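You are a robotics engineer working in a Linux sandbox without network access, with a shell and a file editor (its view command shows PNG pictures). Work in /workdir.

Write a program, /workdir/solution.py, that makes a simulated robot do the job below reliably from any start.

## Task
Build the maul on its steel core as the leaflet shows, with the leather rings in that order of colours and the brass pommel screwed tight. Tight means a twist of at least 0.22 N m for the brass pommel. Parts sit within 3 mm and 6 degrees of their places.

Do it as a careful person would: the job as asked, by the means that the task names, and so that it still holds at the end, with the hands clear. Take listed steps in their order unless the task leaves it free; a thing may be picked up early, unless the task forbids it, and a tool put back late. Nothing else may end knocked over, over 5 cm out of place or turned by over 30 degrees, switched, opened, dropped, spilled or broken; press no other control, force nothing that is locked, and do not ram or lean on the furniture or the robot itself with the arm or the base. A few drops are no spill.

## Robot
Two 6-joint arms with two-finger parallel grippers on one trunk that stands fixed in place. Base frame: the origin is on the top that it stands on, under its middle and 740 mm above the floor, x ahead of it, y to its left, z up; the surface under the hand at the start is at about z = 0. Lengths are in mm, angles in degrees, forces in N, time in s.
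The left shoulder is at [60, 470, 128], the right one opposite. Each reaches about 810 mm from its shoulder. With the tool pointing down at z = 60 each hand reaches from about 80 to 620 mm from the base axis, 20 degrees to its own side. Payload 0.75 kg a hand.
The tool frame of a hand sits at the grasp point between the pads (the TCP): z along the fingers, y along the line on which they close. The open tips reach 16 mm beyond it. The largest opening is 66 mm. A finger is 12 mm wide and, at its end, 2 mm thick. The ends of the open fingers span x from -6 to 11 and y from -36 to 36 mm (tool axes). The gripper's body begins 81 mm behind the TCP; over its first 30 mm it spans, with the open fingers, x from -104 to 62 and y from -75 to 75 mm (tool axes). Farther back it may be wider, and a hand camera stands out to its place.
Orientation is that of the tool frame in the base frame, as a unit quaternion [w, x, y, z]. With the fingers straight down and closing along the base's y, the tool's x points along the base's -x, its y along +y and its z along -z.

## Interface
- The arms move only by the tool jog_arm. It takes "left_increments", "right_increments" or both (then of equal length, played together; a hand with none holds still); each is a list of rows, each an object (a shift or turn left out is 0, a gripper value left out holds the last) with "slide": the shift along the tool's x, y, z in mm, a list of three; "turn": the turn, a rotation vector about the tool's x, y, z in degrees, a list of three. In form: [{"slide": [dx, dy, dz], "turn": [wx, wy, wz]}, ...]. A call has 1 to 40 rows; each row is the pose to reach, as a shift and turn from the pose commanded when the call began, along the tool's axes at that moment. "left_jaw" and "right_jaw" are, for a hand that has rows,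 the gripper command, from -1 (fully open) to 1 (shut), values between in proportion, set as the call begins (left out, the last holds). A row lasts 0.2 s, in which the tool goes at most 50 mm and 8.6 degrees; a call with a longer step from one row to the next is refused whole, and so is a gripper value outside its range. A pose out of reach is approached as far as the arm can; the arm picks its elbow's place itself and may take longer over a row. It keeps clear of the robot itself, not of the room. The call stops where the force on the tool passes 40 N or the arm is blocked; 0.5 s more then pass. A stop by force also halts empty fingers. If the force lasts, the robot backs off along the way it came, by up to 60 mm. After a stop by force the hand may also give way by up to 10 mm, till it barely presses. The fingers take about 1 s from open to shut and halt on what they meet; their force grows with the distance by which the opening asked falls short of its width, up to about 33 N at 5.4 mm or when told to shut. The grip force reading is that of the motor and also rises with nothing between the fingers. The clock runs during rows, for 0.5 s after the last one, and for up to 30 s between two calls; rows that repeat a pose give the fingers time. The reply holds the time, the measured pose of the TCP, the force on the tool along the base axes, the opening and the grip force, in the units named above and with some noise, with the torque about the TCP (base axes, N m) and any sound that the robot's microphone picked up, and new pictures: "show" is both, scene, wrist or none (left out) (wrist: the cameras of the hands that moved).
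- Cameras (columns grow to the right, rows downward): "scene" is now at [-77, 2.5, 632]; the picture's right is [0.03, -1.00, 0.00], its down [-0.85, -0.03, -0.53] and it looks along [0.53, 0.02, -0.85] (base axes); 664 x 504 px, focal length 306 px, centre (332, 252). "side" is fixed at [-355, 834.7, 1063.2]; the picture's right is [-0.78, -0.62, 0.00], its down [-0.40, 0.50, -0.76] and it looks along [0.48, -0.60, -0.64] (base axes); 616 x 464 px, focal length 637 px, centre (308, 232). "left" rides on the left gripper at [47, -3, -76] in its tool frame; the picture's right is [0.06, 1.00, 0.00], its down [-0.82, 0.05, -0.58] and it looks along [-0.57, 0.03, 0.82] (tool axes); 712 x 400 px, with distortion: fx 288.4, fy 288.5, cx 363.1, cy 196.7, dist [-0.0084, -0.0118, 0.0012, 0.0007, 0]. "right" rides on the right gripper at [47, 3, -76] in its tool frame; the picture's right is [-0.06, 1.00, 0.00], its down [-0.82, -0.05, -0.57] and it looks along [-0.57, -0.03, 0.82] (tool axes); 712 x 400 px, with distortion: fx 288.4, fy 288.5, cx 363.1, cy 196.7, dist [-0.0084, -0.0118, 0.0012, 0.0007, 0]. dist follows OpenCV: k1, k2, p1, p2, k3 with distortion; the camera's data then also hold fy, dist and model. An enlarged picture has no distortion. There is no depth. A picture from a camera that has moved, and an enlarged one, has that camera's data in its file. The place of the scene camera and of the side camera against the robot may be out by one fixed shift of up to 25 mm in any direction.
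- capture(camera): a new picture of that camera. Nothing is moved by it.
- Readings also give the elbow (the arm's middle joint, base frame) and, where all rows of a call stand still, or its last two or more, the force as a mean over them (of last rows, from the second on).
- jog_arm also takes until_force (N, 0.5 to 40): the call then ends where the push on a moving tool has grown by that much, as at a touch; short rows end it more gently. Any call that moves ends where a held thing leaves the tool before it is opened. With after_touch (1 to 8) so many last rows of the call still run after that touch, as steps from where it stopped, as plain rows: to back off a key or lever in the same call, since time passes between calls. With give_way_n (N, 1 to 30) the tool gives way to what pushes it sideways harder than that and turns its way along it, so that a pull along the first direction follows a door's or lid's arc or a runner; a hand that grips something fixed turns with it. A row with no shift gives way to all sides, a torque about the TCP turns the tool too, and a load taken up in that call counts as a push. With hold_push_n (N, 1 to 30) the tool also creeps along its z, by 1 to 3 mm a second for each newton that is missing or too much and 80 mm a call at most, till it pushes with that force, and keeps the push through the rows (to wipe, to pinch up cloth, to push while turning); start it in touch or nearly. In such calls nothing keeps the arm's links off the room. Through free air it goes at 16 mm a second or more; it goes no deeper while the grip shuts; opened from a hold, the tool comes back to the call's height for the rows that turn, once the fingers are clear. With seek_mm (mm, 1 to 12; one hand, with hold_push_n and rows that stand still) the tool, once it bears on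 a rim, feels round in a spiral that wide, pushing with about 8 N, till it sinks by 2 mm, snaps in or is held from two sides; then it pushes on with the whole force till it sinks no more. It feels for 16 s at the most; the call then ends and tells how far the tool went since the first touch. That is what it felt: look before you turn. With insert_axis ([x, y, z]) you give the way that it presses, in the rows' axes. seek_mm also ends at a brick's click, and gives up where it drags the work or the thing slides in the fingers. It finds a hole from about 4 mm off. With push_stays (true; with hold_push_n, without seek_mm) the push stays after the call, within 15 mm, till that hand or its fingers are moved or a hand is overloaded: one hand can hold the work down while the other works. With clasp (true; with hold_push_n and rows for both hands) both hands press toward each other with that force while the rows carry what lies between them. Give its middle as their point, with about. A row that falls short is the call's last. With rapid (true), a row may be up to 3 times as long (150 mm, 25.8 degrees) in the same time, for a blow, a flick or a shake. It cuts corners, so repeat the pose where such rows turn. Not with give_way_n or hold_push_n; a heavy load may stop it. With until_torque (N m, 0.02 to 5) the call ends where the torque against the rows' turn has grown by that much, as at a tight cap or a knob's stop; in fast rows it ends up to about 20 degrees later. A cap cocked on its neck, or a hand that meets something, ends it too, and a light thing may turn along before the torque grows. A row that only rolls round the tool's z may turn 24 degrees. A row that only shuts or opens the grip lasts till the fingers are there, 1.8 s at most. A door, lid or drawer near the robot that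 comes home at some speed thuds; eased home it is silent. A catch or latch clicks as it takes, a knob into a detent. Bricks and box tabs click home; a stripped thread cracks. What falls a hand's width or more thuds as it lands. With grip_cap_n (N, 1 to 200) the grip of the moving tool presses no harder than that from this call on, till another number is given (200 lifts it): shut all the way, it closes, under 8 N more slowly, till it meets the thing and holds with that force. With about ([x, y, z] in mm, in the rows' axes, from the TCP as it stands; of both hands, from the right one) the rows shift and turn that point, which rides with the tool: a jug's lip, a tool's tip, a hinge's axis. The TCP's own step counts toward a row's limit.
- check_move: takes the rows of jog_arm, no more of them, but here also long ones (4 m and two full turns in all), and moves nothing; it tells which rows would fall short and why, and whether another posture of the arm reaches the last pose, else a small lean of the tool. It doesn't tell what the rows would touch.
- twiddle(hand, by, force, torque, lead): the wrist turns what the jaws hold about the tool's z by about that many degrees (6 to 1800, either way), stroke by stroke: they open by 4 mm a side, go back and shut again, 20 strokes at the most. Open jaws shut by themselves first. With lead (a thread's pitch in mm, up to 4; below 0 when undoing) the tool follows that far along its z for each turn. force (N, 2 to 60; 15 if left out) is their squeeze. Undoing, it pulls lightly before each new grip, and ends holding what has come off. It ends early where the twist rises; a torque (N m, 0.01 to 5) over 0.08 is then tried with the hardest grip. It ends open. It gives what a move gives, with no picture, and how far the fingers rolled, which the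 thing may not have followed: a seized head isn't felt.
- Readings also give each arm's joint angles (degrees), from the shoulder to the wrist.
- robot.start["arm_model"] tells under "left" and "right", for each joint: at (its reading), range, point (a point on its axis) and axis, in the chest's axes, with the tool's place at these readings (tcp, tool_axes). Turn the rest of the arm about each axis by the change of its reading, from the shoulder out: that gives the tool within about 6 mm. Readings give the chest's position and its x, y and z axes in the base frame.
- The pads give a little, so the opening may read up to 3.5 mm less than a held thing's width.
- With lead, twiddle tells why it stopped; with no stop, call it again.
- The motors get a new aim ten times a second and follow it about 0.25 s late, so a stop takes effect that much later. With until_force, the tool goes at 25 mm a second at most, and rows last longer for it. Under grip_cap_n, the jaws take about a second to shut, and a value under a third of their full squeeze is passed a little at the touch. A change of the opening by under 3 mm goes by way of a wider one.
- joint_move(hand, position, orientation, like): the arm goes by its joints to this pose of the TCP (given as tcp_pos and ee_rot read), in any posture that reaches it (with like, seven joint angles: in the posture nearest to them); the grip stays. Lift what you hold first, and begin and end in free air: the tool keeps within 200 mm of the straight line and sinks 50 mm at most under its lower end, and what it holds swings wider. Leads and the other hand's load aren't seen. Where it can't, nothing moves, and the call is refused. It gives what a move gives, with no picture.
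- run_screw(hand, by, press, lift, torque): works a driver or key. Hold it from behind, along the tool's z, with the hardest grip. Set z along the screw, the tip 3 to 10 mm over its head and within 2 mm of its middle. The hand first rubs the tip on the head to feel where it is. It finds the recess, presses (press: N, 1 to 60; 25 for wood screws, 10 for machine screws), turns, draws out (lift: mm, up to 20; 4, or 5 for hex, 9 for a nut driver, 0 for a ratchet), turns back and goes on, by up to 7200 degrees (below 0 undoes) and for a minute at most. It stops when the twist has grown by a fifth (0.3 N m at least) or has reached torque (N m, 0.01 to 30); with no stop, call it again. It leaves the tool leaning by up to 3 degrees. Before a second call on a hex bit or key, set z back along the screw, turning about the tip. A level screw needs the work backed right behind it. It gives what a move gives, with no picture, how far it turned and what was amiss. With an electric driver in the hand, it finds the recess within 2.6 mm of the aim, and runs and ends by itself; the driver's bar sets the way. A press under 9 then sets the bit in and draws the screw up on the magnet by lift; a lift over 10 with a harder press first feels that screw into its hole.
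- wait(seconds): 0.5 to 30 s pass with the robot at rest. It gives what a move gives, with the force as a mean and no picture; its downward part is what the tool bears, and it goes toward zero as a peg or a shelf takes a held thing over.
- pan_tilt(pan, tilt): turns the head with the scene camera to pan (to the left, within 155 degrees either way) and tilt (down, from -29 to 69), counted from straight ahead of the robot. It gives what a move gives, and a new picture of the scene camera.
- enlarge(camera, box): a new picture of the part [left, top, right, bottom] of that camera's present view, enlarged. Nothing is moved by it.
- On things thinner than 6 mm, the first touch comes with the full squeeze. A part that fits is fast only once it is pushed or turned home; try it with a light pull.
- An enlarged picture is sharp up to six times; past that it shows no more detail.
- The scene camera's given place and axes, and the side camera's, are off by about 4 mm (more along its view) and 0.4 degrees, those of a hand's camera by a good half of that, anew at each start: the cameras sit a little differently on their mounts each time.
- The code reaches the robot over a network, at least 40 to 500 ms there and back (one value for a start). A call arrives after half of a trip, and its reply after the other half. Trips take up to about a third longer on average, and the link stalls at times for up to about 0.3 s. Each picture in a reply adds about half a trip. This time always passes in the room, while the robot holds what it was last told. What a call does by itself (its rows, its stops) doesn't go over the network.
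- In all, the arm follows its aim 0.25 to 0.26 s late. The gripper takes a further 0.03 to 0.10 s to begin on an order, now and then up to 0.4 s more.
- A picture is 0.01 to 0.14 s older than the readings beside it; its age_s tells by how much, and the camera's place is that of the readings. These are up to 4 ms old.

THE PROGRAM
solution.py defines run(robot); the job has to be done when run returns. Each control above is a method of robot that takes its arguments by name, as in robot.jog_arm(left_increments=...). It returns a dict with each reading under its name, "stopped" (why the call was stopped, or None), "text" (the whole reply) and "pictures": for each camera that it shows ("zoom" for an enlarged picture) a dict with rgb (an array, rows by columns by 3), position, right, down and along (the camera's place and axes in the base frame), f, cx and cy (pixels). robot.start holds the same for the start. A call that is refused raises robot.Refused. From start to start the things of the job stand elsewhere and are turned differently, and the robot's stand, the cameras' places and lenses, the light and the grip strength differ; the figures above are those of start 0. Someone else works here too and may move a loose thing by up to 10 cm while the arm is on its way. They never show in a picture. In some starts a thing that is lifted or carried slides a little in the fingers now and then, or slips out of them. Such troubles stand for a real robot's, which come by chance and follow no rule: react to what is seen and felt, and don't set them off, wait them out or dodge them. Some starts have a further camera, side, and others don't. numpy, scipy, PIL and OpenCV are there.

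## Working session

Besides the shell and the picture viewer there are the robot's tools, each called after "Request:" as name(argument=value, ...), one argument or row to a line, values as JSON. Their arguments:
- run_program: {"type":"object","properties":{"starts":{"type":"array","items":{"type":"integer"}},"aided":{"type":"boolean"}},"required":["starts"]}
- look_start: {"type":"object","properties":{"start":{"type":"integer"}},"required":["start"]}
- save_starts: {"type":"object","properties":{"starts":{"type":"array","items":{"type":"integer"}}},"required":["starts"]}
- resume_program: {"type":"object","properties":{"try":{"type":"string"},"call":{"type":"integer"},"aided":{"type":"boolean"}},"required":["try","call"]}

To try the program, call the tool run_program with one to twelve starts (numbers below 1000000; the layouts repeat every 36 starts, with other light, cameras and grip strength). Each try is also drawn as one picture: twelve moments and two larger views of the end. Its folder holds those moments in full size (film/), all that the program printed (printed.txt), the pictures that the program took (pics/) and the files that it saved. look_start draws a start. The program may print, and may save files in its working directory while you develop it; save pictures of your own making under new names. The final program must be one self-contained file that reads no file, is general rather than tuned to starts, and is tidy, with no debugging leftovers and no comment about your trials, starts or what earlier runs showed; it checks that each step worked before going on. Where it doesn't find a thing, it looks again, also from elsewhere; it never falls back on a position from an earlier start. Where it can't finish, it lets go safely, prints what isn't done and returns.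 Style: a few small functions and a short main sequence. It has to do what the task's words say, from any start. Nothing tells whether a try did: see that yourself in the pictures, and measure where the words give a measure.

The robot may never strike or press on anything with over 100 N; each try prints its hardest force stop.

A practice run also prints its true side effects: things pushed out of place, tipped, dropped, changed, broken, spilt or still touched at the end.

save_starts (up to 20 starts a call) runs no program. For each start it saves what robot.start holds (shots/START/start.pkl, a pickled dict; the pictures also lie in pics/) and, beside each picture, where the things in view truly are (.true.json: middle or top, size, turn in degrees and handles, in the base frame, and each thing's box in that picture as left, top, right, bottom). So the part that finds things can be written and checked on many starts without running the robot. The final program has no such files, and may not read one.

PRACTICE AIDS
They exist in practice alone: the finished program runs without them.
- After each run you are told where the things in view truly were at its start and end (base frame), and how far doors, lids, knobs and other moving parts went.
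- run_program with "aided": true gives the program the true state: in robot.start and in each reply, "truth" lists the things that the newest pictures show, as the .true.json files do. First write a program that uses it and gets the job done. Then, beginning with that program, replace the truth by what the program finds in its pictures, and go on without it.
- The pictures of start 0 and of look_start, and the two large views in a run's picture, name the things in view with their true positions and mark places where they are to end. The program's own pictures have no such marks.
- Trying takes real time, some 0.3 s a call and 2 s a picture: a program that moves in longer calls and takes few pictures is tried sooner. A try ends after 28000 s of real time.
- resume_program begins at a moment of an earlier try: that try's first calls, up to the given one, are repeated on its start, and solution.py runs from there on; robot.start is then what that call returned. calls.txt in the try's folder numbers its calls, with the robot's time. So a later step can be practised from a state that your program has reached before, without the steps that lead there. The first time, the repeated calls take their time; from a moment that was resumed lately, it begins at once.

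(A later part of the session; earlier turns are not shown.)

Request:
run_program(
  starts=[20,21,22,23,24,25,26,27,28,29,30,31],
  aided=false,
)

```text
start 20: the program ran to its end; ended at 961 s after 536 calls; force stops 0; side effects: none; picture: runs/043_start20/film.png
truly, at the start (base frame, mm): maul head middle [274.0, 131.0, 47.0], turned -95.0 degrees; brass guard middle [156.0, -14.0, 7.0], turned 142.0 degrees; leather grip ring middle [288.0, -241.0, 21.0], turned -62.0 degrees; leather grip ring middle [242.0, 383.0, 9.0], turned -32.0 degrees; leather grip ring middle [392.0, 102.0, 21.0], turned -77.0 degrees; leather grip ring middle [373.0, 32.0, 21.0], turned 177.0 degrees; leather grip ring middle [445.0, 190.0, 9.0], turned -79.0 degrees; leather grip ring middle [445.0, 126.0, 9.0], turned 89.0 degrees; ferrule middle [393.0, -65.0, 17.0], turned -90.0 degrees; brass pommel middle [206.0, 144.0, 23.0], turned 165.0 degrees; maul core middle [310.0, 55.0, 122.0], turned -90.0 degrees; maul kit board middle [310.0, 55.0, 12.0], turned -90.0 degrees; leaflet middle [587.0, 346.0, 133.0], turned -89.0 degrees; polishing cloth middle [331.0, -449.0, 15.0], its own corners [[405.0, -444.0, 1.0], [331.0, -400.0, 8.0], [192.0, -394.0, 1.0], [358.0, -523.0, 1.0]], 32% lying open
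truly, at the end (base frame, mm): maul head middle [310.0, 55.0, 59.0], turned 6.0 degrees; brass guard middle [310.0, 55.0, 101.0], turned -164.0 degrees; leather grip ring middle [310.0, 55.0, 116.0], turned 160.0 degrees; leather grip ring middle [310.0, 55.0, 133.0], turned 157.0 degrees; leather grip ring middle [310.0, 55.0, 150.0], turned -63.0 degrees; leather grip ring middle [310.0, 55.0, 167.0], turned 110.0 degrees; leather grip ring middle [310.0, 55.0, 184.0], turned -107.0 degrees; leather grip ring middle [310.0, 55.0, 201.0], turned 58.0 degrees; ferrule middle [310.0, 55.0, 215.0], turned -56.0 degrees; brass pommel middle [310.0, 55.0, 231.0], turned 120.0 degrees; polishing cloth middle [305.0, 533.0, 15.0], its own corners [[346.0, 479.0, 1.0], [384.0, 604.0, 1.0], [378.0, 605.0, 1.0], [206.0, 561.0, 1.0]], 36% lying open; polishing cloth middle [331.0, -449.0, 15.0], its own corners [[405.0, -444.0, 1.0], [331.0, -400.0, 8.0], [192.0, -394.0, 1.0], [358.0, -523.0, 1.0]], 32% lying open; maul core middle [310.0, 55.0, 122.0], turned -89.0 degrees; leaflet middle [587.0, 346.0, 133.0], turned -89.0 degrees; maul kit board middle [310.0, 55.0, 12.0], turned -90.0 degrees
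The maul is built.

start 21: the program crashed; ended at 689 s after 413 calls; force stops 0; side effects: none; picture: runs/043_start21/film.png
truly, at the start (base frame, mm): maul head middle [379.0, 318.0, 26.0], turned 4.0 degrees; brass guard middle [433.0, -136.0, 14.0], turned 34.0 degrees; leather grip ring middle [234.0, -78.0, 21.0], turned 6.0 degrees; leather grip ring middle [171.0, -129.0, 9.0], turned 43.0 degrees; leather grip ring middle [444.0, -3.0, 16.0], turned -99.0 degrees; leather grip ring middle [191.0, 210.0, 16.0], turned -112.0 degrees; leather grip ring middle [192.0, -231.0, 16.0], turned -33.0 degrees; leather grip ring middle [254.0, 146.0, 21.0], turned 139.0 degrees; ferrule middle [262.0, -155.0, 17.0], turned 136.0 degrees; brass pommel middle [366.0, -319.0, 23.0], turned 46.0 degrees; maul core middle [310.0, -45.0, 122.0], turned -90.0 degrees; maul kit board middle [310.0, -45.0, 12.0], turned -90.0 degrees; leaflet middle [578.0, 301.0, 133.0], turned -90.0 degrees; polishing cloth middle [331.0, -549.0, 15.0], its own corners [[406.0, -544.0, 1.0], [331.0, -500.0, 8.0], [192.0, -494.0, 1.0], [358.0, -623.0, 1.0]], 32% lying open
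truly, at the end (base frame, mm): maul head middle [308.0, -50.0, 62.0], turned -52.0 degrees; brass guard middle [305.0, -54.0, 103.0], turned 61.0 degrees; leather grip ring middle [300.0, -66.0, 203.0], turned -8.0 degrees; leather grip ring middle [304.0, -58.0, 135.0], turned -50.0 degrees; leather grip ring middle [303.0, -61.0, 152.0], turned 22.0 degrees; leather grip ring middle [302.0, -62.0, 169.0], turned 10.0 degrees; leather grip ring middle [301.0, -64.0, 186.0], turned -162.0 degrees; leather grip ring middle [304.0, -56.0, 119.0], turned 130.0 degrees; ferrule middle [300.0, -68.0, 216.0], turned 36.0 degrees; brass pommel middle [299.0, -70.0, 240.0], turned -151.0 degrees; polishing cloth middle [305.0, 433.0, 15.0], its own corners [[346.0, 379.0, 1.0], [384.0, 504.0, 1.0], [378.0, 505.0, 1.0], [205.0, 461.0, 1.0]], 36% lying open; polishing cloth middle [331.0, -549.0, 15.0], its own corners [[406.0, -544.0, 1.0], [331.0, -500.0, 8.0], [192.0, -494.0, 1.0], [358.0, -623.0, 1.0]], 32% lying open; maul core middle [305.0, -57.0, 124.0], turned -90.0 degrees; leaflet middle [578.0, 301.0, 133.0], turned -90.0 degrees; maul kit board middle [310.0, -45.0, 12.0], turned -90.0 degrees
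call last):
  File "<frozen runpy>", line 203, in _run_module_as_main
  File "<frozen runpy>", line 88, in _run_code
  File "solution.py", line 1360, in run
    stack_parts(bench)
    ~~~~~~~~~~~^^^^^^^
  File "solution.py", line 1339, in stack_parts
    attempt(add_part, bench)
    ~~~~~~~^^^^^^^^^^^^^^^^^
  File "solution.py", line 1309, in attempt
    action(bench)
    ~~~~~~^^^^^^^
  File "solution.py", line 1318, in add_part
    hand = pick(bench, next_part(bench))
                       ~~~~~~~~~^^^^^^^
  File "solution.py", line 995, in next_part
    bench.survey(camera, margin)
    ~~~~~~~~~~~~^^^^^^^^^^^^^^^^
  File "solution.py", line 841, in survey
    chart = Chart(view, self.board, margin, [self.leaflet, *self.fixtures(self.hands)])
  File "solution.py", line 762, in __init__
    odd = colours[..., 0] - np.percentile(colours[self.shown, 0], 20)
                            ~~~~~~~~~~~~~^^^^^^^^^^^^^^^^^^^^^^^^^^^^
    return _quantile_unchecked(
        a, q, axis, out, overwrite_input, method, keepdims, weights)
    return _ureduce(a,
                    func=_quantile_ureduce_func,
    ...<5 lines>...
                    overwrite_input=overwrite_input,
                    method=method)
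    r = func(a, **kwargs)
    result = _quantile(arr,
                       quantiles=q,
    ...<2 lines>...
                       out=out,
                       weights=wgt)
    slices_having_nans = np.isnan(arr[-1, ...])
                                  ~~~^^^^^^^^^
IndexError: index -1 is out of bounds for axis 0 with size 0

start 22: the program ran to its end; ended at 1042 s after 552 calls; force stops 0; side effects: none; picture: runs/043_start22/film.png
truly, at the start (base frame, mm): maul head middle [451.0, 359.0, 26.0], turned -180.0 degrees; brass guard middle [230.0, -194.0, 13.0], turned 53.0 degrees; leather grip ring middle [452.0, 27.0, 21.0], turned 132.0 degrees; leather grip ring middle [493.0, 126.0, 9.0], turned -159.0 degrees; leather grip ring middle [288.0, -323.0, 9.0], turned -146.0 degrees; leather grip ring middle [240.0, 265.0, 16.0], turned -90.0 degrees; leather grip ring middle [482.0, -106.0, 15.0], turned -31.0 degrees; leather grip ring middle [231.0, 140.0, 9.0], turned 12.0 degrees; ferrule middle [404.0, 208.0, 17.0], turned 118.0 degrees; brass pommel middle [492.0, -203.0, 11.0], turned 121.0 degrees; maul core middle [360.0, 5.0, 122.0], turned -90.0 degrees; maul kit board middle [360.0, 5.0, 12.0], turned -90.0 degrees; leaflet middle [641.0, 311.0, 133.0], turned -89.0 degrees; polishing cloth middle [355.0, 483.0, 15.0], its own corners [[396.0, 429.0, 1.0], [434.0, 554.0, 1.0], [428.0, 555.0, 1.0], [256.0, 511.0, 1.0]], 36% lying open; polishing cloth middle [381.0, -499.0, 15.0], its own corners [[455.0, -494.0, 1.0], [381.0, -450.0, 8.0], [242.0, -444.0, 1.0], [408.0, -573.0, 1.0]], 32% lying open
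truly, at the end (base frame, mm): maul head middle [360.0, 5.0, 59.0], turned -165.0 degrees; brass guard middle [359.0, 5.0, 101.0], turned -124.0 degrees; leather grip ring middle [360.0, 5.0, 201.0], turned 158.0 degrees; leather grip ring middle [360.0, 5.0, 133.0], turned 158.0 degrees; leather grip ring middle [360.0, 5.0, 150.0], turned 20.0 degrees; leather grip ring middle [360.0, 5.0, 167.0], turned 50.0 degrees; leather grip ring middle [360.0, 4.0, 184.0], turned 11.0 degrees; leather grip ring middle [360.0, 5.0, 116.0], turned 94.0 degrees; ferrule middle [360.0, 5.0, 215.0], turned -43.0 degrees; brass pommel middle [359.0, 5.0, 231.0], turned 81.0 degrees; polishing cloth middle [355.0, 483.0, 15.0], its own corners [[396.0, 429.0, 1.0], [434.0, 554.0, 1.0], [428.0, 555.0, 1.0], [256.0, 511.0, 1.0]], 36% lying open; polishing cloth middle [381.0, -499.0, 15.0], its own corners [[455.0, -494.0, 1.0], [381.0, -450.0, 8.0], [242.0, -444.0, 1.0], [408.0, -573.0, 1.0]], 32% lying open; maul core middle [359.0, 5.0, 122.0], turned -92.0 degrees; leaflet middle [641.0, 311.0, 133.0], turned -89.0 degrees; maul kit board middle [359.0, 5.0, 12.0], turned -90.0 degrees
The maul is built.

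start 23: the program ran to its end; ended at 968 s after 560 calls; force stops 0; side effects: none; picture: runs/043_start23/film.png
truly, at the start (base frame, mm): maul head middle [253.0, 385.0, 40.0], turned -42.0 degrees; brass guard middle [465.0, 111.0, 19.0], turned 67.0 degrees; leather grip ring middle [494.0, 263.0, 9.0], turned 144.0 degrees; leather grip ring middle [301.0, 81.0, 21.0], turned 179.0 degrees; leather grip ring middle [357.0, 0.0, 21.0], turned 178.0 degrees; leather grip ring middle [260.0, 312.0, 21.0], turned -175.0 degrees; leather grip ring middle [264.0, -118.0, 21.0], turned -166.0 degrees; leather grip ring middle [241.0, 0.0, 16.0], turned 22.0 degrees; ferrule middle [406.0, 390.0, 5.0], turned 79.0 degrees; brass pommel middle [350.0, 149.0, 23.0], turned 100.0 degrees; polishing cloth middle [381.0, -449.0, 15.0], its own corners [[455.0, -444.0, 1.0], [381.0, -400.0, 8.0], [242.0, -394.0, 1.0], [408.0, -523.0, 1.0]], 32% lying open; polishing cloth middle [355.0, 533.0, 15.0], its own corners [[396.0, 479.0, 1.0], [434.0, 604.0, 1.0], [428.0, 605.0, 1.0], [256.0, 561.0, 1.0]], 36% lying open; maul core middle [360.0, 55.0, 122.0], turned -90.0 degrees; leaflet middle [640.0, 363.0, 133.0], turned -91.0 degrees; maul kit board middle [360.0, 55.0, 12.0], turned -90.0 degrees
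truly, at the end (base frame, mm): maul head middle [360.0, 54.0, 59.0], turned 122.0 degrees; brass guard middle [360.0, 55.0, 101.0], turned 73.0 degrees; leather grip ring middle [360.0, 54.0, 116.0], turned 127.0 degrees; leather grip ring middle [360.0, 54.0, 133.0], turned 159.0 degrees; leather grip ring middle [360.0, 54.0, 150.0], turned 166.0 degrees; leather grip ring middle [360.0, 54.0, 167.0], turned 19.0 degrees; leather grip ring middle [360.0, 54.0, 184.0], turned -152.0 degrees; leather grip ring middle [360.0, 54.0, 201.0], turned 110.0 degrees; ferrule middle [360.0, 54.0, 215.0], turned -175.0 degrees; brass pommel middle [360.0, 54.0, 231.0], turned 70.0 degrees; polishing cloth middle [355.0, 533.0, 15.0], its own corners [[396.0, 479.0, 1.0], [434.0, 604.0, 1.0], [428.0, 605.0, 1.0], [256.0, 561.0, 1.0]], 36% lying open; polishing cloth middle [381.0, -449.0, 15.0], its own corners [[455.0, -444.0, 1.0], [381.0, -400.0, 8.0], [242.0, -394.0, 1.0], [408.0, -523.0, 1.0]], 32% lying open; maul core middle [360.0, 54.0, 122.0], turned -90.0 degrees; leaflet middle [640.0, 363.0, 133.0], turned -91.0 degrees; maul kit board middle [360.0, 55.0, 12.0], turned -90.0 degrees
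The maul is built.

start 24: the program ran to its end; ended at 1167 s after 557 calls; force stops 1, the hardest at 41 N; side effects: none; picture: runs/043_start24/film.png
truly, at the start (base frame, mm): maul head middle [325.0, 126.0, 47.0], turned 6.0 degrees; brass guard middle [179.0, 66.0, 13.0], turned -38.0 degrees; leather grip ring middle [213.0, -173.0, 21.0], turned -146.0 degrees; leather grip ring middle [444.0, 61.0, 16.0], turned -85.0 degrees; leather grip ring middle [273.0, -270.0, 16.0], turned 0.0 degrees; leather grip ring middle [205.0, 256.0, 21.0], turned 12.0 degrees; leather grip ring middle [312.0, -135.0, 21.0], turned 79.0 degrees; leather grip ring middle [299.0, 195.0, 21.0], turned 115.0 degrees; ferrule middle [196.0, -69.0, 15.0], turned -104.0 degrees; brass pommel middle [398.0, -123.0, 23.0], turned -155.0 degrees; maul core middle [310.0, 55.0, 122.0], turned -90.0 degrees; maul kit board middle [310.0, 55.0, 12.0], turned -90.0 degrees; polishing cloth middle [331.0, -449.0, 15.0], its own corners [[405.0, -444.0, 1.0], [331.0, -400.0, 8.0], [192.0, -394.0, 1.0], [358.0, -523.0, 1.0]], 32% lying open
truly, at the end (base frame, mm): maul head middle [301.0, 52.0, 59.0], turned 117.0 degrees; brass guard middle [300.0, 52.0, 101.0], turned -44.0 degrees; leather grip ring middle [301.0, 51.0, 116.0], turned -134.0 degrees; leather grip ring middle [301.0, 52.0, 133.0], turned -108.0 degrees; leather grip ring middle [301.0, 51.0, 150.0], turned 153.0 degrees; leather grip ring middle [301.0, 51.0, 167.0], turned -139.0 degrees; leather grip ring middle [301.0, 51.0, 184.0], turned 81.0 degrees; leather grip ring middle [301.0, 51.0, 201.0], turned -115.0 degrees; ferrule middle [301.0, 51.0, 215.0], turned -105.0 degrees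; brass pommel middle [301.0, 52.0, 231.0], turned -143.0 degrees; polishing cloth middle [305.0, 533.0, 15.0], its own corners [[346.0, 479.0, 1.0], [384.0, 604.0, 1.0], [378.0, 605.0, 1.0], [206.0, 561.0, 1.0]], 36% lying open; polishing cloth middle [331.0, -449.0, 15.0], its own corners [[405.0, -444.0, 1.0], [331.0, -400.0, 8.0], [192.0, -394.0, 1.0], [358.0, -523.0, 1.0]], 32% lying open; maul core middle [301.0, 52.0, 122.0], turned -91.0 degrees; leaflet middle [588.0, 379.0, 133.0], turned -88.0 degrees; maul kit board middle [301.0, 52.0, 12.0], turned -89.0 degrees
Setback: the brass guard is not where it was.
The maul is built.

start 25: the program ran to its end; ended at 975 s after 529 calls; force stops 0; side effects: none; picture: runs/043_start25/film.png
truly, at the start (base frame, mm): maul head middle [413.0, 225.0, 47.0], turned -12.0 degrees; brass guard middle [343.0, -236.0, 19.0], turned 55.0 degrees; leather grip ring middle [242.0, -164.0, 21.0], turned -52.0 degrees; leather grip ring middle [219.0, 132.0, 21.0], turned 61.0 degrees; leather grip ring middle [441.0, -86.0, 9.0], turned -139.0 degrees; leather grip ring middle [451.0, 146.0, 9.0], turned -8.0 degrees; leather grip ring middle [335.0, -99.0, 21.0], turned -164.0 degrees; leather grip ring middle [246.0, 284.0, 9.0], turned 146.0 degrees; ferrule middle [374.0, 99.0, 17.0], turned -155.0 degrees; brass pommel middle [429.0, -178.0, 19.0], turned 115.0 degrees; maul core middle [310.0, -45.0, 122.0], turned -90.0 degrees; maul kit board middle [310.0, -45.0, 12.0], turned -90.0 degrees; leaflet middle [586.0, 257.0, 133.0], turned -91.0 degrees; polishing cloth middle [305.0, 433.0, 15.0], its own corners [[346.0, 379.0, 1.0], [384.0, 504.0, 1.0], [378.0, 505.0, 1.0], [205.0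, 461.0, 1.0]], 36% lying open
truly, at the end (base frame, mm): maul head middle [310.0, -45.0, 59.0], turned -164.0 degrees; brass guard middle [310.0, -45.0, 101.0], turned -74.0 degrees; leather grip ring middle [310.0, -45.0, 116.0], turned -161.0 degrees; leather grip ring middle [310.0, -45.0, 133.0], turned 46.0 degrees; leather grip ring middle [310.0, -45.0, 150.0], turned -95.0 degrees; leather grip ring middle [310.0, -45.0, 167.0], turned -69.0 degrees; leather grip ring middle [310.0, -45.0, 184.0], turned 133.0 degrees; leather grip ring middle [310.0, -45.0, 201.0], turned -15.0 degrees; ferrule middle [310.0, -45.0, 215.0], turned 174.0 degrees; brass pommel middle [310.0, -45.0, 231.0], turned 135.0 degrees; polishing cloth middle [305.0, 433.0, 15.0], its own corners [[346.0, 379.0, 1.0], [384.0, 504.0, 1.0], [378.0, 505.0, 1.0], [205.0, 461.0, 1.0]], 36% lying open; polishing cloth middle [331.0, -549.0, 15.0], its own corners [[406.0, -544.0, 1.0], [331.0, -500.0, 8.0], [192.0, -494.0, 1.0], [358.0, -623.0, 1.0]], 32% lying open; maul core middle [310.0, -45.0, 122.0], turned -90.0 degrees; leaflet middle [586.0, 257.0, 133.0], turned -91.0 degrees; maul kit board middle [310.0, -45.0, 12.0], turned -90.0 degrees
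The maul is built.

start 26: the program ran to its end; ended at 1028 s after 540 calls; force stops 0; side effects: none; picture: runs/043_start26/film.png
truly, at the start (base frame, mm): maul head middle [369.0, 74.0, 47.0], turned 178.0 degrees; brass guard middle [304.0, 20.0, 19.0], turned -99.0 degrees; leather grip ring middle [288.0, -231.0, 21.0], turned 160.0 degrees; leather grip ring middle [166.0, 217.0, 9.0], turned -2.0 degrees; leather grip ring middle [222.0, 90.0, 21.0], turned 121.0 degrees; leather grip ring middle [451.0, -80.0, 9.0], turned 161.0 degrees; leather grip ring middle [191.0, 29.0, 16.0], turned -121.0 degrees; leather grip ring middle [387.0, 250.0, 21.0], turned -129.0 degrees; ferrule middle [384.0, 15.0, 17.0], turned -171.0 degrees; brass pommel middle [284.0, -374.0, 11.0], turned 147.0 degrees; maul core middle [310.0, -45.0, 122.0], turned -90.0 degrees; maul kit board middle [310.0, -45.0, 12.0], turned -90.0 degrees; leaflet middle [565.0, 210.0, 133.0], turned -94.0 degrees; polishing cloth middle [305.0, 433.0, 15.0], its own corners [[346.0, 379.0, 1.0], [384.0, 504.0, 1.0], [378.0, 505.0, 1.0], [205.0, 461.0, 1.0]], 36% lying open
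truly, at the end (base frame, mm): maul head middle [311.0, -45.0, 59.0], turned 142.0 degrees; brass guard middle [311.0, -45.0, 101.0], turned -75.0 degrees; leather grip ring middle [310.0, -44.0, 201.0], turned 21.0 degrees; leather grip ring middle [310.0, -44.0, 133.0], turned -152.0 degrees; leather grip ring middle [310.0, -44.0, 150.0], turned 107.0 degrees; leather grip ring middle [310.0, -44.0, 167.0], turned 175.0 degrees; leather grip ring middle [310.0, -44.0, 184.0], turned -33.0 degrees; leather grip ring middle [311.0, -45.0, 116.0], turned 33.0 degrees; ferrule middle [310.0, -45.0, 215.0], turned -175.0 degrees; brass pommel middle [310.0, -45.0, 231.0], turned -95.0 degrees; polishing cloth middle [305.0, 433.0, 15.0], its own corners [[346.0, 379.0, 1.0], [384.0, 504.0, 1.0], [378.0, 505.0, 1.0], [205.0, 461.0, 1.0]], 36% lying open; polishing cloth middle [331.0, -549.0, 15.0], its own corners [[406.0, -544.0, 1.0], [331.0, -500.0, 8.0], [192.0, -494.0, 1.0], [358.0, -623.0, 1.0]], 32% lying open; leaflet middle [565.0, 210.0, 133.0], turned -94.0 degrees; maul core middle [310.0, -45.0, 122.0], turned -91.0 degrees; maul kit board middle [310.0, -45.0, 12.0], turned -90.0 degrees
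Setback: the leather ring is not where it was.
The maul is built.

start 27: the program crashed; ended at 347 s after 173 calls; force stops 0; side effects: none; picture: runs/043_start27/film.png
truly, at the start (base frame, mm): maul head middle [133.0, 185.0, 26.0], turned 86.0 degrees; brass guard middle [300.0, -146.0, 19.0], turned 67.0 degrees; leather grip ring middle [286.0, 13.0, 21.0], turned 172.0 degrees; leather grip ring middle [175.0, -92.0, 9.0], turned 129.0 degrees; leather grip ring middle [445.0, -104.0, 9.0], turned 153.0 degrees; leather grip ring middle [325.0, 127.0, 21.0], turned 37.0 degrees; leather grip ring middle [452.0, -32.0, 9.0], turned -133.0 degrees; leather grip ring middle [415.0, 225.0, 21.0], turned -55.0 degrees; ferrule middle [271.0, 177.0, 17.0], turned -177.0 degrees; brass pommel middle [251.0, -281.0, 23.0], turned -146.0 degrees; maul core middle [310.0, -45.0, 122.0], turned -90.0 degrees; maul kit board middle [310.0, -45.0, 12.0], turned -90.0 degrees; leaflet middle [561.0, 274.0, 133.0], turned -93.0 degrees; polishing cloth middle [305.0, 433.0, 15.0], its own corners [[346.0, 379.0, 1.0], [384.0, 504.0, 1.0], [378.0, 505.0, 1.0], [206.0, 461.0, 1.0]], 36% lying open
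truly, at the end (base frame, mm): maul head middle [310.0, -45.0, 59.0], turned -160.0 degrees; brass guard middle [310.0, -45.0, 101.0], turned -5.0 degrees; leather grip ring middle [310.0, -45.0, 117.0], turned -164.0 degrees; leather grip ring middle [85.0, -131.0, 9.0], turned 135.0 degrees; leather grip ring middle [445.0, -104.0, 9.0], turned 153.0 degrees; leather grip ring middle [325.0, 127.0, 21.0], turned 37.0 degrees; leather grip ring middle [452.0, -32.0, 9.0], turned -133.0 degrees; leather grip ring middle [415.0, 225.0, 21.0], turned -55.0 degrees; ferrule middle [271.0, 177.0, 17.0], turned -177.0 degrees; brass pommel middle [251.0, -281.0, 23.0], turned -146.0 degrees; polishing cloth middle [305.0, 433.0, 15.0], its own corners [[346.0, 379.0, 1.0], [384.0, 504.0, 1.0], [378.0, 505.0, 1.0], [206.0, 461.0, 1.0]], 36% lying open; polishing cloth middle [331.0, -549.0, 15.0], its own corners [[405.0, -544.0, 1.0], [331.0, -500.0, 8.0], [192.0, -494.0, 1.0], [358.0, -623.0, 1.0]], 32% lying open; leaflet middle [561.0, 274.0, 133.0], turned -93.0 degrees; maul core middle [310.0, -45.0, 122.0], turned -90.0 degrees; maul kit board middle [310.0, -45.0, 12.0], turned -90.0 degrees
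call last):
  File "<frozen runpy>", line 203, in _run_module_as_main
  File "<frozen runpy>", line 88, in _run_code
  File "solution.py", line 1360, in run
    stack_parts(bench)
    ~~~~~~~~~~~^^^^^^^
  File "solution.py", line 1339, in stack_parts
    attempt(add_part, bench)
    ~~~~~~~^^^^^^^^^^^^^^^^^
  File "solution.py", line 1309, in attempt
    action(bench)
    ~~~~~~^^^^^^^
  File "solution.py", line 1318, in add_part
    hand = pick(bench, next_part(bench))
                       ~~~~~~~~~^^^^^^^
  File "solution.py", line 995, in next_part
    bench.survey(camera, margin)
    ~~~~~~~~~~~~^^^^^^^^^^^^^^^^
  File "solution.py", line 841, in survey
    chart = Chart(view, self.board, margin, [self.leaflet, *self.fixtures(self.hands)])
  File "solution.py", line 762, in __init__
    odd = colours[..., 0] - np.percentile(colours[self.shown, 0], 20)
                            ~~~~~~~~~~~~~^^^^^^^^^^^^^^^^^^^^^^^^^^^^
    return _quantile_unchecked(
        a, q, axis, out, overwrite_input, method, keepdims, weights)
    return _ureduce(a,
                    func=_quantile_ureduce_func,
    ...<5 lines>...
                    overwrite_input=overwrite_input,
                    method=method)
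    r = func(a, **kwargs)
    result = _quantile(arr,
                       quantiles=q,
    ...<2 lines>...
                       out=out,
                       weights=wgt)
    slices_having_nans = np.isnan(arr[-1, ...])
                                  ~~~^^^^^^^^^
IndexError: index -1 is out of bounds for axis 0 with size 0

start 28: the program ran to its end; ended at 1055 s after 633 calls; force stops 0; side effects: none; picture: runs/043_start28/film.png
truly, at the start (base frame, mm): maul head middle [438.0, 209.0, 47.0], turned 149.0 degrees; brass guard middle [214.0, 62.0, 7.0], turned 134.0 degrees; leather grip ring middle [218.0, -154.0, 9.0], turned 58.0 degrees; leather grip ring middle [233.0, 248.0, 9.0], turned 164.0 degrees; leather grip ring middle [487.0, 44.0, 9.0], turned 9.0 degrees; leather grip ring middle [323.0, -53.0, 21.0], turned 12.0 degrees; leather grip ring middle [491.0, -146.0, 9.0], turned -114.0 degrees; leather grip ring middle [315.0, 331.0, 9.0], turned 48.0 degrees; ferrule middle [474.0, 111.0, 15.0], turned 116.0 degrees; brass pommel middle [231.0, -231.0, 11.0], turned 10.0 degrees; maul core middle [360.0, 5.0, 122.0], turned -90.0 degrees; maul kit board middle [360.0, 5.0, 12.0], turned -90.0 degrees; leaflet middle [612.0, 318.0, 133.0], turned -88.0 degrees; polishing cloth middle [354.0, 483.0, 15.0], its own corners [[396.0, 429.0, 1.0], [434.0, 554.0, 1.0], [428.0, 555.0, 1.0], [255.0, 512.0, 1.0]], 36% lying open
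truly, at the end (base frame, mm): maul head middle [360.0, 6.0, 59.0], turned 101.0 degrees; brass guard middle [359.0, 5.0, 101.0], turned 139.0 degrees; leather grip ring middle [359.0, 5.0, 201.0], turned 78.0 degrees; leather grip ring middle [360.0, 5.0, 133.0], turned -77.0 degrees; leather grip ring middle [359.0, 5.0, 150.0], turned -25.0 degrees; leather grip ring middle [359.0, 5.0, 167.0], turned -13.0 degrees; leather grip ring middle [359.0, 5.0, 184.0], turned -70.0 degrees; leather grip ring middle [359.0, 5.0, 116.0], turned 158.0 degrees; ferrule middle [359.0, 5.0, 215.0], turned 81.0 degrees; brass pommel middle [359.0, 5.0, 231.0], turned -150.0 degrees; polishing cloth middle [354.0, 483.0, 15.0], its own corners [[396.0, 429.0, 1.0], [434.0, 554.0, 1.0], [428.0, 555.0, 1.0], [255.0, 512.0, 1.0]], 36% lying open; polishing cloth middle [381.0, -499.0, 15.0], its own corners [[456.0, -494.0, 1.0], [381.0, -450.0, 8.0], [242.0, -444.0, 1.0], [408.0, -573.0, 1.0]], 32% lying open; leaflet middle [612.0, 318.0, 133.0], turned -88.0 degrees; maul core middle [359.0, 5.0, 122.0], turned -92.0 degrees; maul kit board middle [359.0, 5.0, 12.0], turned -90.0 degrees
Setback: the leather ring is not where it was.
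Setback: the fingers did not take the brass pommel squarely.
Setback: the fingers did not take the brass pommel squarely.
The maul is built.

start 29: the program ran to its end; ended at 1115 s after 582 calls; force stops 0; side effects: none; picture: runs/043_start29/film.png
truly, at the start (base frame, mm): maul head middle [366.0, 239.0, 47.0], turned -18.0 degrees; brass guard middle [355.0, 47.0, 19.0], turned -127.0 degrees; leather grip ring middle [375.0, 127.0, 21.0], turned 68.0 degrees; leather grip ring middle [238.0, -161.0, 15.0], turned -69.0 degrees; leather grip ring middle [481.0, -222.0, 16.0], turned -40.0 degrees; leather grip ring middle [271.0, -44.0, 21.0], turned -132.0 degrees; leather grip ring middle [279.0, -103.0, 21.0], turned 109.0 degrees; leather grip ring middle [322.0, 114.0, 21.0], turned -2.0 degrees; ferrule middle [475.0, 29.0, 14.0], turned -99.0 degrees; brass pommel middle [457.0, -139.0, 23.0], turned -30.0 degrees; maul core middle [360.0, -45.0, 122.0], turned -90.0 degrees; maul kit board middle [360.0, -45.0, 12.0], turned -90.0 degrees; polishing cloth middle [355.0, 433.0, 15.0], its own corners [[396.0, 379.0, 1.0], [434.0, 504.0, 1.0], [428.0, 505.0, 1.0], [256.0, 461.0, 1.0]], 36% lying open; leaflet middle [637.0, 308.0, 133.0], turned -89.0 degrees
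truly, at the end (base frame, mm): maul head middle [360.0, -45.0, 59.0], turned -175.0 degrees; brass guard middle [360.0, -45.0, 101.0], turned -155.0 degrees; leather grip ring middle [360.0, -45.0, 201.0], turned 54.0 degrees; leather grip ring middle [360.0, -45.0, 133.0], turned 145.0 degrees; leather grip ring middle [360.0, -45.0, 150.0], turned 9.0 degrees; leather grip ring middle [360.0, -45.0, 167.0], turned -138.0 degrees; leather grip ring middle [360.0, -45.0, 184.0], turned 108.0 degrees; leather grip ring middle [360.0, -45.0, 116.0], turned 2.0 degrees; ferrule middle [360.0, -45.0, 215.0], turned -136.0 degrees; brass pommel middle [360.0, -45.0, 231.0], turned -109.0 degrees; polishing cloth middle [355.0, 433.0, 15.0], its own corners [[396.0, 379.0, 1.0], [434.0, 504.0, 1.0], [428.0, 505.0, 1.0], [256.0, 461.0, 1.0]], 36% lying open; polishing cloth middle [381.0, -549.0, 15.0], its own corners [[455.0, -544.0, 1.0], [381.0, -500.0, 8.0], [242.0, -494.0, 1.0], [408.0, -623.0, 1.0]], 32% lying open; maul core middle [360.0, -45.0, 122.0], turned -90.0 degrees; leaflet middle [637.0, 308.0, 133.0], turned -89.0 degrees; maul kit board middle [360.0, -45.0, 12.0], turned -90.0 degrees
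Setback: the brass pommel has shifted in the fingers.
Setback: the brass pommel slipped out of the fingers.
The maul is built.

start 30: the program ran to its end; ended at 1033 s after 534 calls; force stops 0; side effects: none; picture: runs/043_start30/film.png
truly, at the start (base frame, mm): maul head middle [405.0, 229.0, 47.0], turned -91.0 degrees; brass guard middle [208.0, -67.0, 19.0], turned -44.0 degrees; leather grip ring middle [281.0, 132.0, 21.0], turned 19.0 degrees; leather grip ring middle [382.0, 31.0, 21.0], turned 23.0 degrees; leather grip ring middle [308.0, 30.0, 21.0], turned -169.0 degrees; leather grip ring middle [202.0, 173.0, 21.0], turned 45.0 degrees; leather grip ring middle [206.0, -147.0, 21.0], turned -172.0 degrees; leather grip ring middle [306.0, -111.0, 21.0], turned 124.0 degrees; ferrule middle [237.0, 10.0, 17.0], turned -30.0 degrees; brass pommel middle [386.0, -107.0, 23.0], turned 159.0 degrees; maul core middle [310.0, -45.0, 122.0], turned -90.0 degrees; maul kit board middle [310.0, -45.0, 12.0], turned -90.0 degrees; leaflet middle [571.0, 308.0, 133.0], turned -92.0 degrees; polishing cloth middle [305.0, 433.0, 15.0], its own corners [[346.0, 379.0, 1.0], [384.0, 504.0, 1.0], [378.0, 505.0, 1.0], [205.0, 461.0, 1.0]], 36% lying open
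truly, at the end (base frame, mm): maul head middle [308.0, -45.0, 59.0], turned 44.0 degrees; brass guard middle [308.0, -46.0, 101.0], turned -49.0 degrees; leather grip ring middle [309.0, -45.0, 116.0], turned 7.0 degrees; leather grip ring middle [308.0, -46.0, 133.0], turned 29.0 degrees; leather grip ring middle [308.0, -45.0, 150.0], turned 165.0 degrees; leather grip ring middle [308.0, -46.0, 167.0], turned 11.0 degrees; leather grip ring middle [308.0, -46.0, 184.0], turned -159.0 degrees; leather grip ring middle [308.0, -46.0, 201.0], turned 93.0 degrees; ferrule middle [308.0, -46.0, 215.0], turned -15.0 degrees; brass pommel middle [309.0, -45.0, 231.0], turned 106.0 degrees; polishing cloth middle [305.0, 433.0, 15.0], its own corners [[346.0, 379.0, 1.0], [384.0, 504.0, 1.0], [378.0, 505.0, 1.0], [205.0, 461.0, 1.0]], 36% lying open; polishing cloth middle [331.0, -549.0, 15.0], its own corners [[406.0, -544.0, 1.0], [331.0, -500.0, 8.0], [192.0, -494.0, 1.0], [358.0, -623.0, 1.0]], 32% lying open; maul core middle [309.0, -45.0, 122.0], turned -91.0 degrees; leaflet middle [571.0, 308.0, 133.0], turned -92.0 degrees; maul kit board middle [308.0, -45.0, 12.0], turned -90.0 degrees
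Setback: the head is not where it was.
The maul is built.

start 31: the program ran to its end; ended at 1172 s after 571 calls; force stops 0; side effects: none; picture: runs/043_start31/film.png
truly, at the start (base frame, mm): maul head middle [473.0, 70.0, 40.0], turned -50.0 degrees; brass guard middle [357.0, -290.0, 19.0], turned -53.0 degrees; leather grip ring middle [180.0, -191.0, 9.0], turned 78.0 degrees; leather grip ring middle [453.0, -121.0, 9.0], turned -133.0 degrees; leather grip ring middle [295.0, -175.0, 21.0], turned -169.0 degrees; leather grip ring middle [210.0, 278.0, 9.0], turned 67.0 degrees; leather grip ring middle [161.0, 66.0, 9.0], turned -29.0 degrees; leather grip ring middle [395.0, -5.0, 21.0], turned -158.0 degrees; ferrule middle [355.0, 312.0, 5.0], turned 125.0 degrees; brass pommel middle [187.0, -57.0, 17.0], turned -161.0 degrees; maul core middle [310.0, -45.0, 122.0], turned -90.0 degrees; maul kit board middle [310.0, -45.0, 12.0], turned -90.0 degrees; leaflet middle [589.0, 238.0, 133.0], turned -88.0 degrees; polishing cloth middle [305.0, 433.0, 15.0], its own corners [[346.0, 379.0, 1.0], [384.0, 504.0, 1.0], [378.0, 505.0, 1.0], [206.0, 461.0, 1.0]], 36% lying open
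truly, at the end (base frame, mm): maul head middle [310.0, -45.0, 59.0], turned -28.0 degrees; brass guard middle [310.0, -45.0, 101.0], turned 127.0 degrees; leather grip ring middle [310.0, -45.0, 116.0], turned -48.0 degrees; leather grip ring middle [310.0, -45.0, 133.0], turned -126.0 degrees; leather grip ring middle [310.0, -45.0, 150.0], turned 60.0 degrees; leather grip ring middle [310.0, -45.0, 167.0], turned -89.0 degrees; leather grip ring middle [310.0, -45.0, 184.0], turned -73.0 degrees; leather grip ring middle [310.0, -45.0, 201.0], turned -156.0 degrees; ferrule middle [310.0, -45.0, 215.0], turned -66.0 degrees; brass pommel middle [310.0, -45.0, 231.0], turned 143.0 degrees; polishing cloth middle [305.0, 433.0, 15.0], its own corners [[346.0, 379.0, 1.0], [384.0, 504.0, 1.0], [378.0, 505.0, 1.0], [206.0, 461.0, 1.0]], 36% lying open; polishing cloth middle [331.0, -549.0, 15.0], its own corners [[405.0, -544.0, 1.0], [331.0, -500.0, 8.0], [192.0, -494.0, 1.0], [358.0, -623.0, 1.0]], 32% lying open; maul core middle [310.0, -45.0, 122.0], turned -92.0 degrees; leaflet middle [589.0, 238.0, 133.0], turned -88.0 degrees; maul kit board middle [310.0, -45.0, 12.0], turned -90.0 degrees
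Setback: the leather ring is not where it was.
Setback: the ferrule has shifted in the fingers.
Setback: the ferrule slipped out of the fingers.
The maul is built.
```

View /workdir/runs/043_start21/film.png

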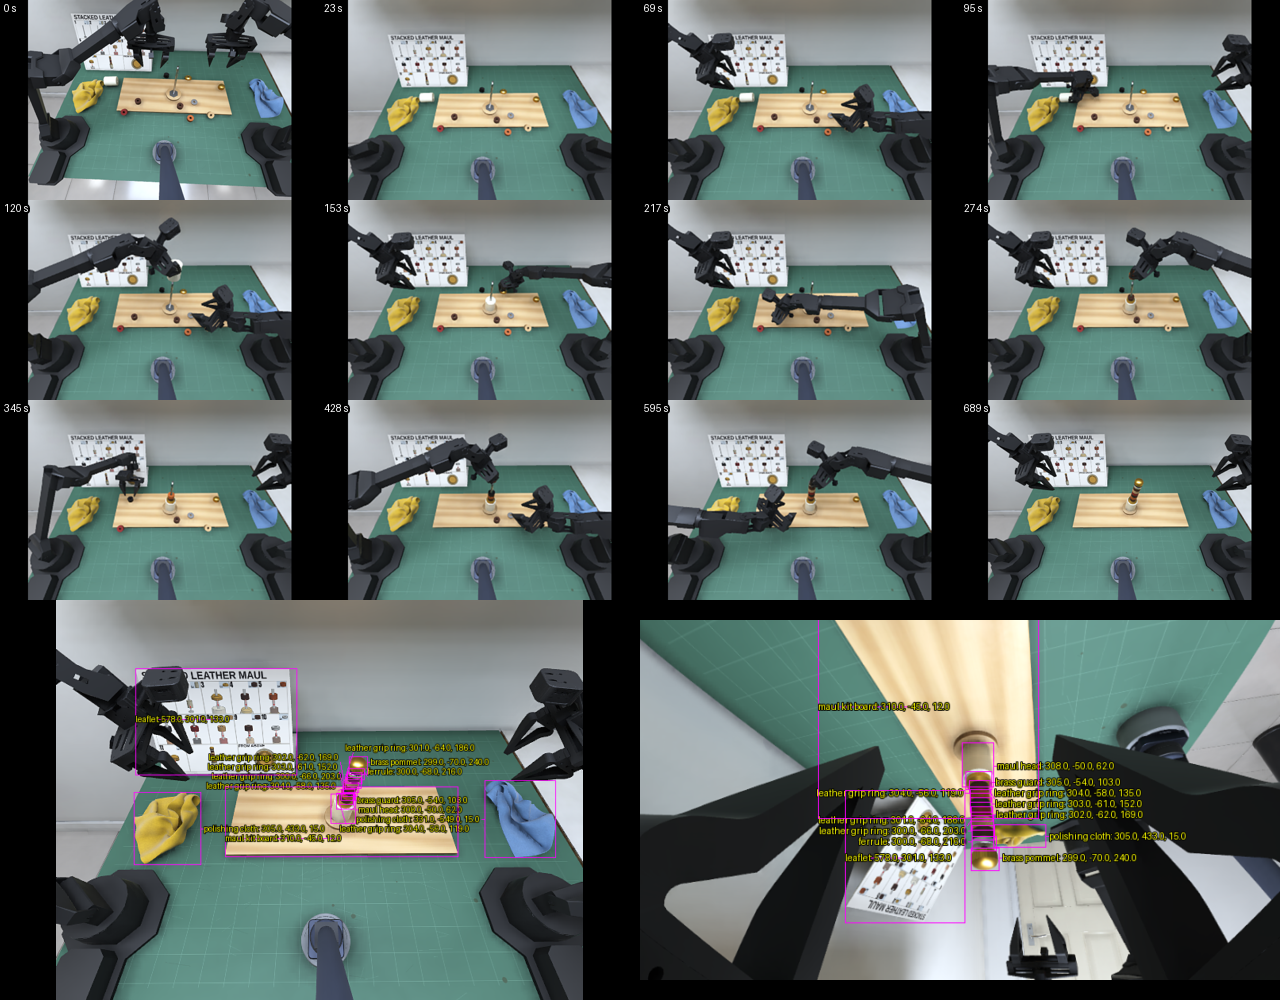

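```bash
cd /workdir && ls runs/043_start21 runs/043_start21/film; tail -60 runs/043_start21/calls.txt | cut -c1-260; ls runs/043_start21/pics | tail -50 | tr '\n' ' '
```

```text
runs/043_start21:
calls.txt
film
film.png
pics
printed.txt
solution.py

runs/043_start21/film:
00_0s.png
01_23s.png
02_69s.png
03_95s.png
04_120s.png
05_153s.png
06_217s.png
07_274s.png
08_345s.png
09_428s.png
10_595s.png
11_689s.png
354 595.7 s jog_arm
355 597.7 s jog_arm
356 600.4 s jog_arm
357 604.1 s jog_arm
358 604.3 s enlarge
359 604.7 s enlarge
360 610.2 s jog_arm
361 610.4 s enlarge
362 611.8 s jog_arm
363 613.3 s jog_arm
364 613.4 s enlarge
365 614.8 s jog_arm
366 616.2 s jog_arm
367 617.5 s jog_arm
368 618.8 s jog_arm
369 620.0 s jog_arm
370 621.8 s jog_arm
371 623.3 s jog_arm
372 623.4 s enlarge
373 629.1 s jog_arm
374 630.4 s jog_arm
375 631.7 s jog_arm
376 632.9 s jog_arm
377 635.6 s jog_arm
378 635.8 s enlarge
379 641.9 s jog_arm
380 642.1 s enlarge
381 644.5 s jog_arm
382 645.8 s jog_arm
383 647.1 s jog_arm
384 648.4 s jog_arm
385 648.5 s enlarge
386 654.7 s jog_arm
387 654.8 s enlarge
388 656.9 s jog_arm
389 658.2 s jog_arm
390 659.5 s jog_arm
391 660.7 s jog_arm
392 662.0 s jog_arm
393 663.9 s jog_arm
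394 664.0 s enlarge
395 671.2 s jog_arm
396 671.4 s enlarge
397 674.4 s jog_arm
398 675.9 s jog_arm
399 678.0 s jog_arm
400 681.1 s jog_arm
401 683.6 s jog_arm
402 683.8 s enlarge
403 684.1 s enlarge
404 684.5 s enlarge
405 684.8 s enlarge
406 685.3 s enlarge
407 685.7 s enlarge
408 686.1 s enlarge
409 686.6 s enlarge
410 687.0 s enlarge
411 687.5 s enlarge
412 687.9 s enlarge
413 688.4 s enlarge
391_zoom.json 391_zoom.png 393_zoom.json 393_zoom.png 403_zoom.json 403_zoom.png 404_zoom.json 404_zoom.png 406_zoom.json 406_zoom.png 409_zoom.json 409_zoom.png 417_zoom.json 417_zoom.png 424_zoom.json 424_zoom.png 426_zoom.json 426_zoom.png 431_zoom.json 431_zoom.png 433_zoom.json 433_zoom.png 441_zoom.json 441_zoom.png 443_zoom.json 443_zoom.png 449_zoom.json 449_zoom.png 450_zoom.json 450_zoom.png 451_zoom.json 451_zoom.png 452_zoom.json 452_zoom.png 453_zoom.json 453_zoom.png 454_zoom.json 454_zoom.png 455_zoom.json 455_zoom.png 456_zoom.json 456_zoom.png 457_zoom.json 457_zoom.png 458_zoom.json 458_zoom.png 459_zoom.json 459_zoom.png 460_zoom.json 460_zoom.png 
```

```bash
cd /workdir && cat dev/mont.py; cd runs/043_start21/pics && python3 /workdir/dev/mont.py /workdir/tmp/m.png 4 0.45 406_zoom.png 409_zoom.png 417_zoom.png 424_zoom.png 426_zoom.png 431_zoom.png 433_zoom.png 441_zoom.png 443_zoom.png 449_zoom.png 450_zoom.png 451_zoom.png
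```

```text
import sys
from PIL import Image, ImageDraw
def mont(files, out, cols=2, scale=1.0, label=True):
    ims=[f if isinstance(f,Image.Image) else Image.open(f).convert('RGB') for f in files]
    ims=[i.resize((int(i.width*scale),int(i.height*scale)),Image.LANCZOS) for i in ims]
    w=max(i.width for i in ims); h=max(i.height for i in ims)
    rows=(len(ims)+cols-1)//cols
    M=Image.new('RGB',(w*cols,h*rows))
    d=ImageDraw.Draw(M)
    for k,i in enumerate(ims):
        M.paste(i,((k%cols)*w,(k//cols)*h))
        if label and isinstance(files[k],str): d.text(((k%cols)*w+2,(k//cols)*h+2),files[k][-34:],fill=(255,0,255))
    M.save(out)
if __name__=='__main__':
    mont(sys.argv[4:],sys.argv[1],int(sys.argv[2]),float(sys.argv[3]))
```

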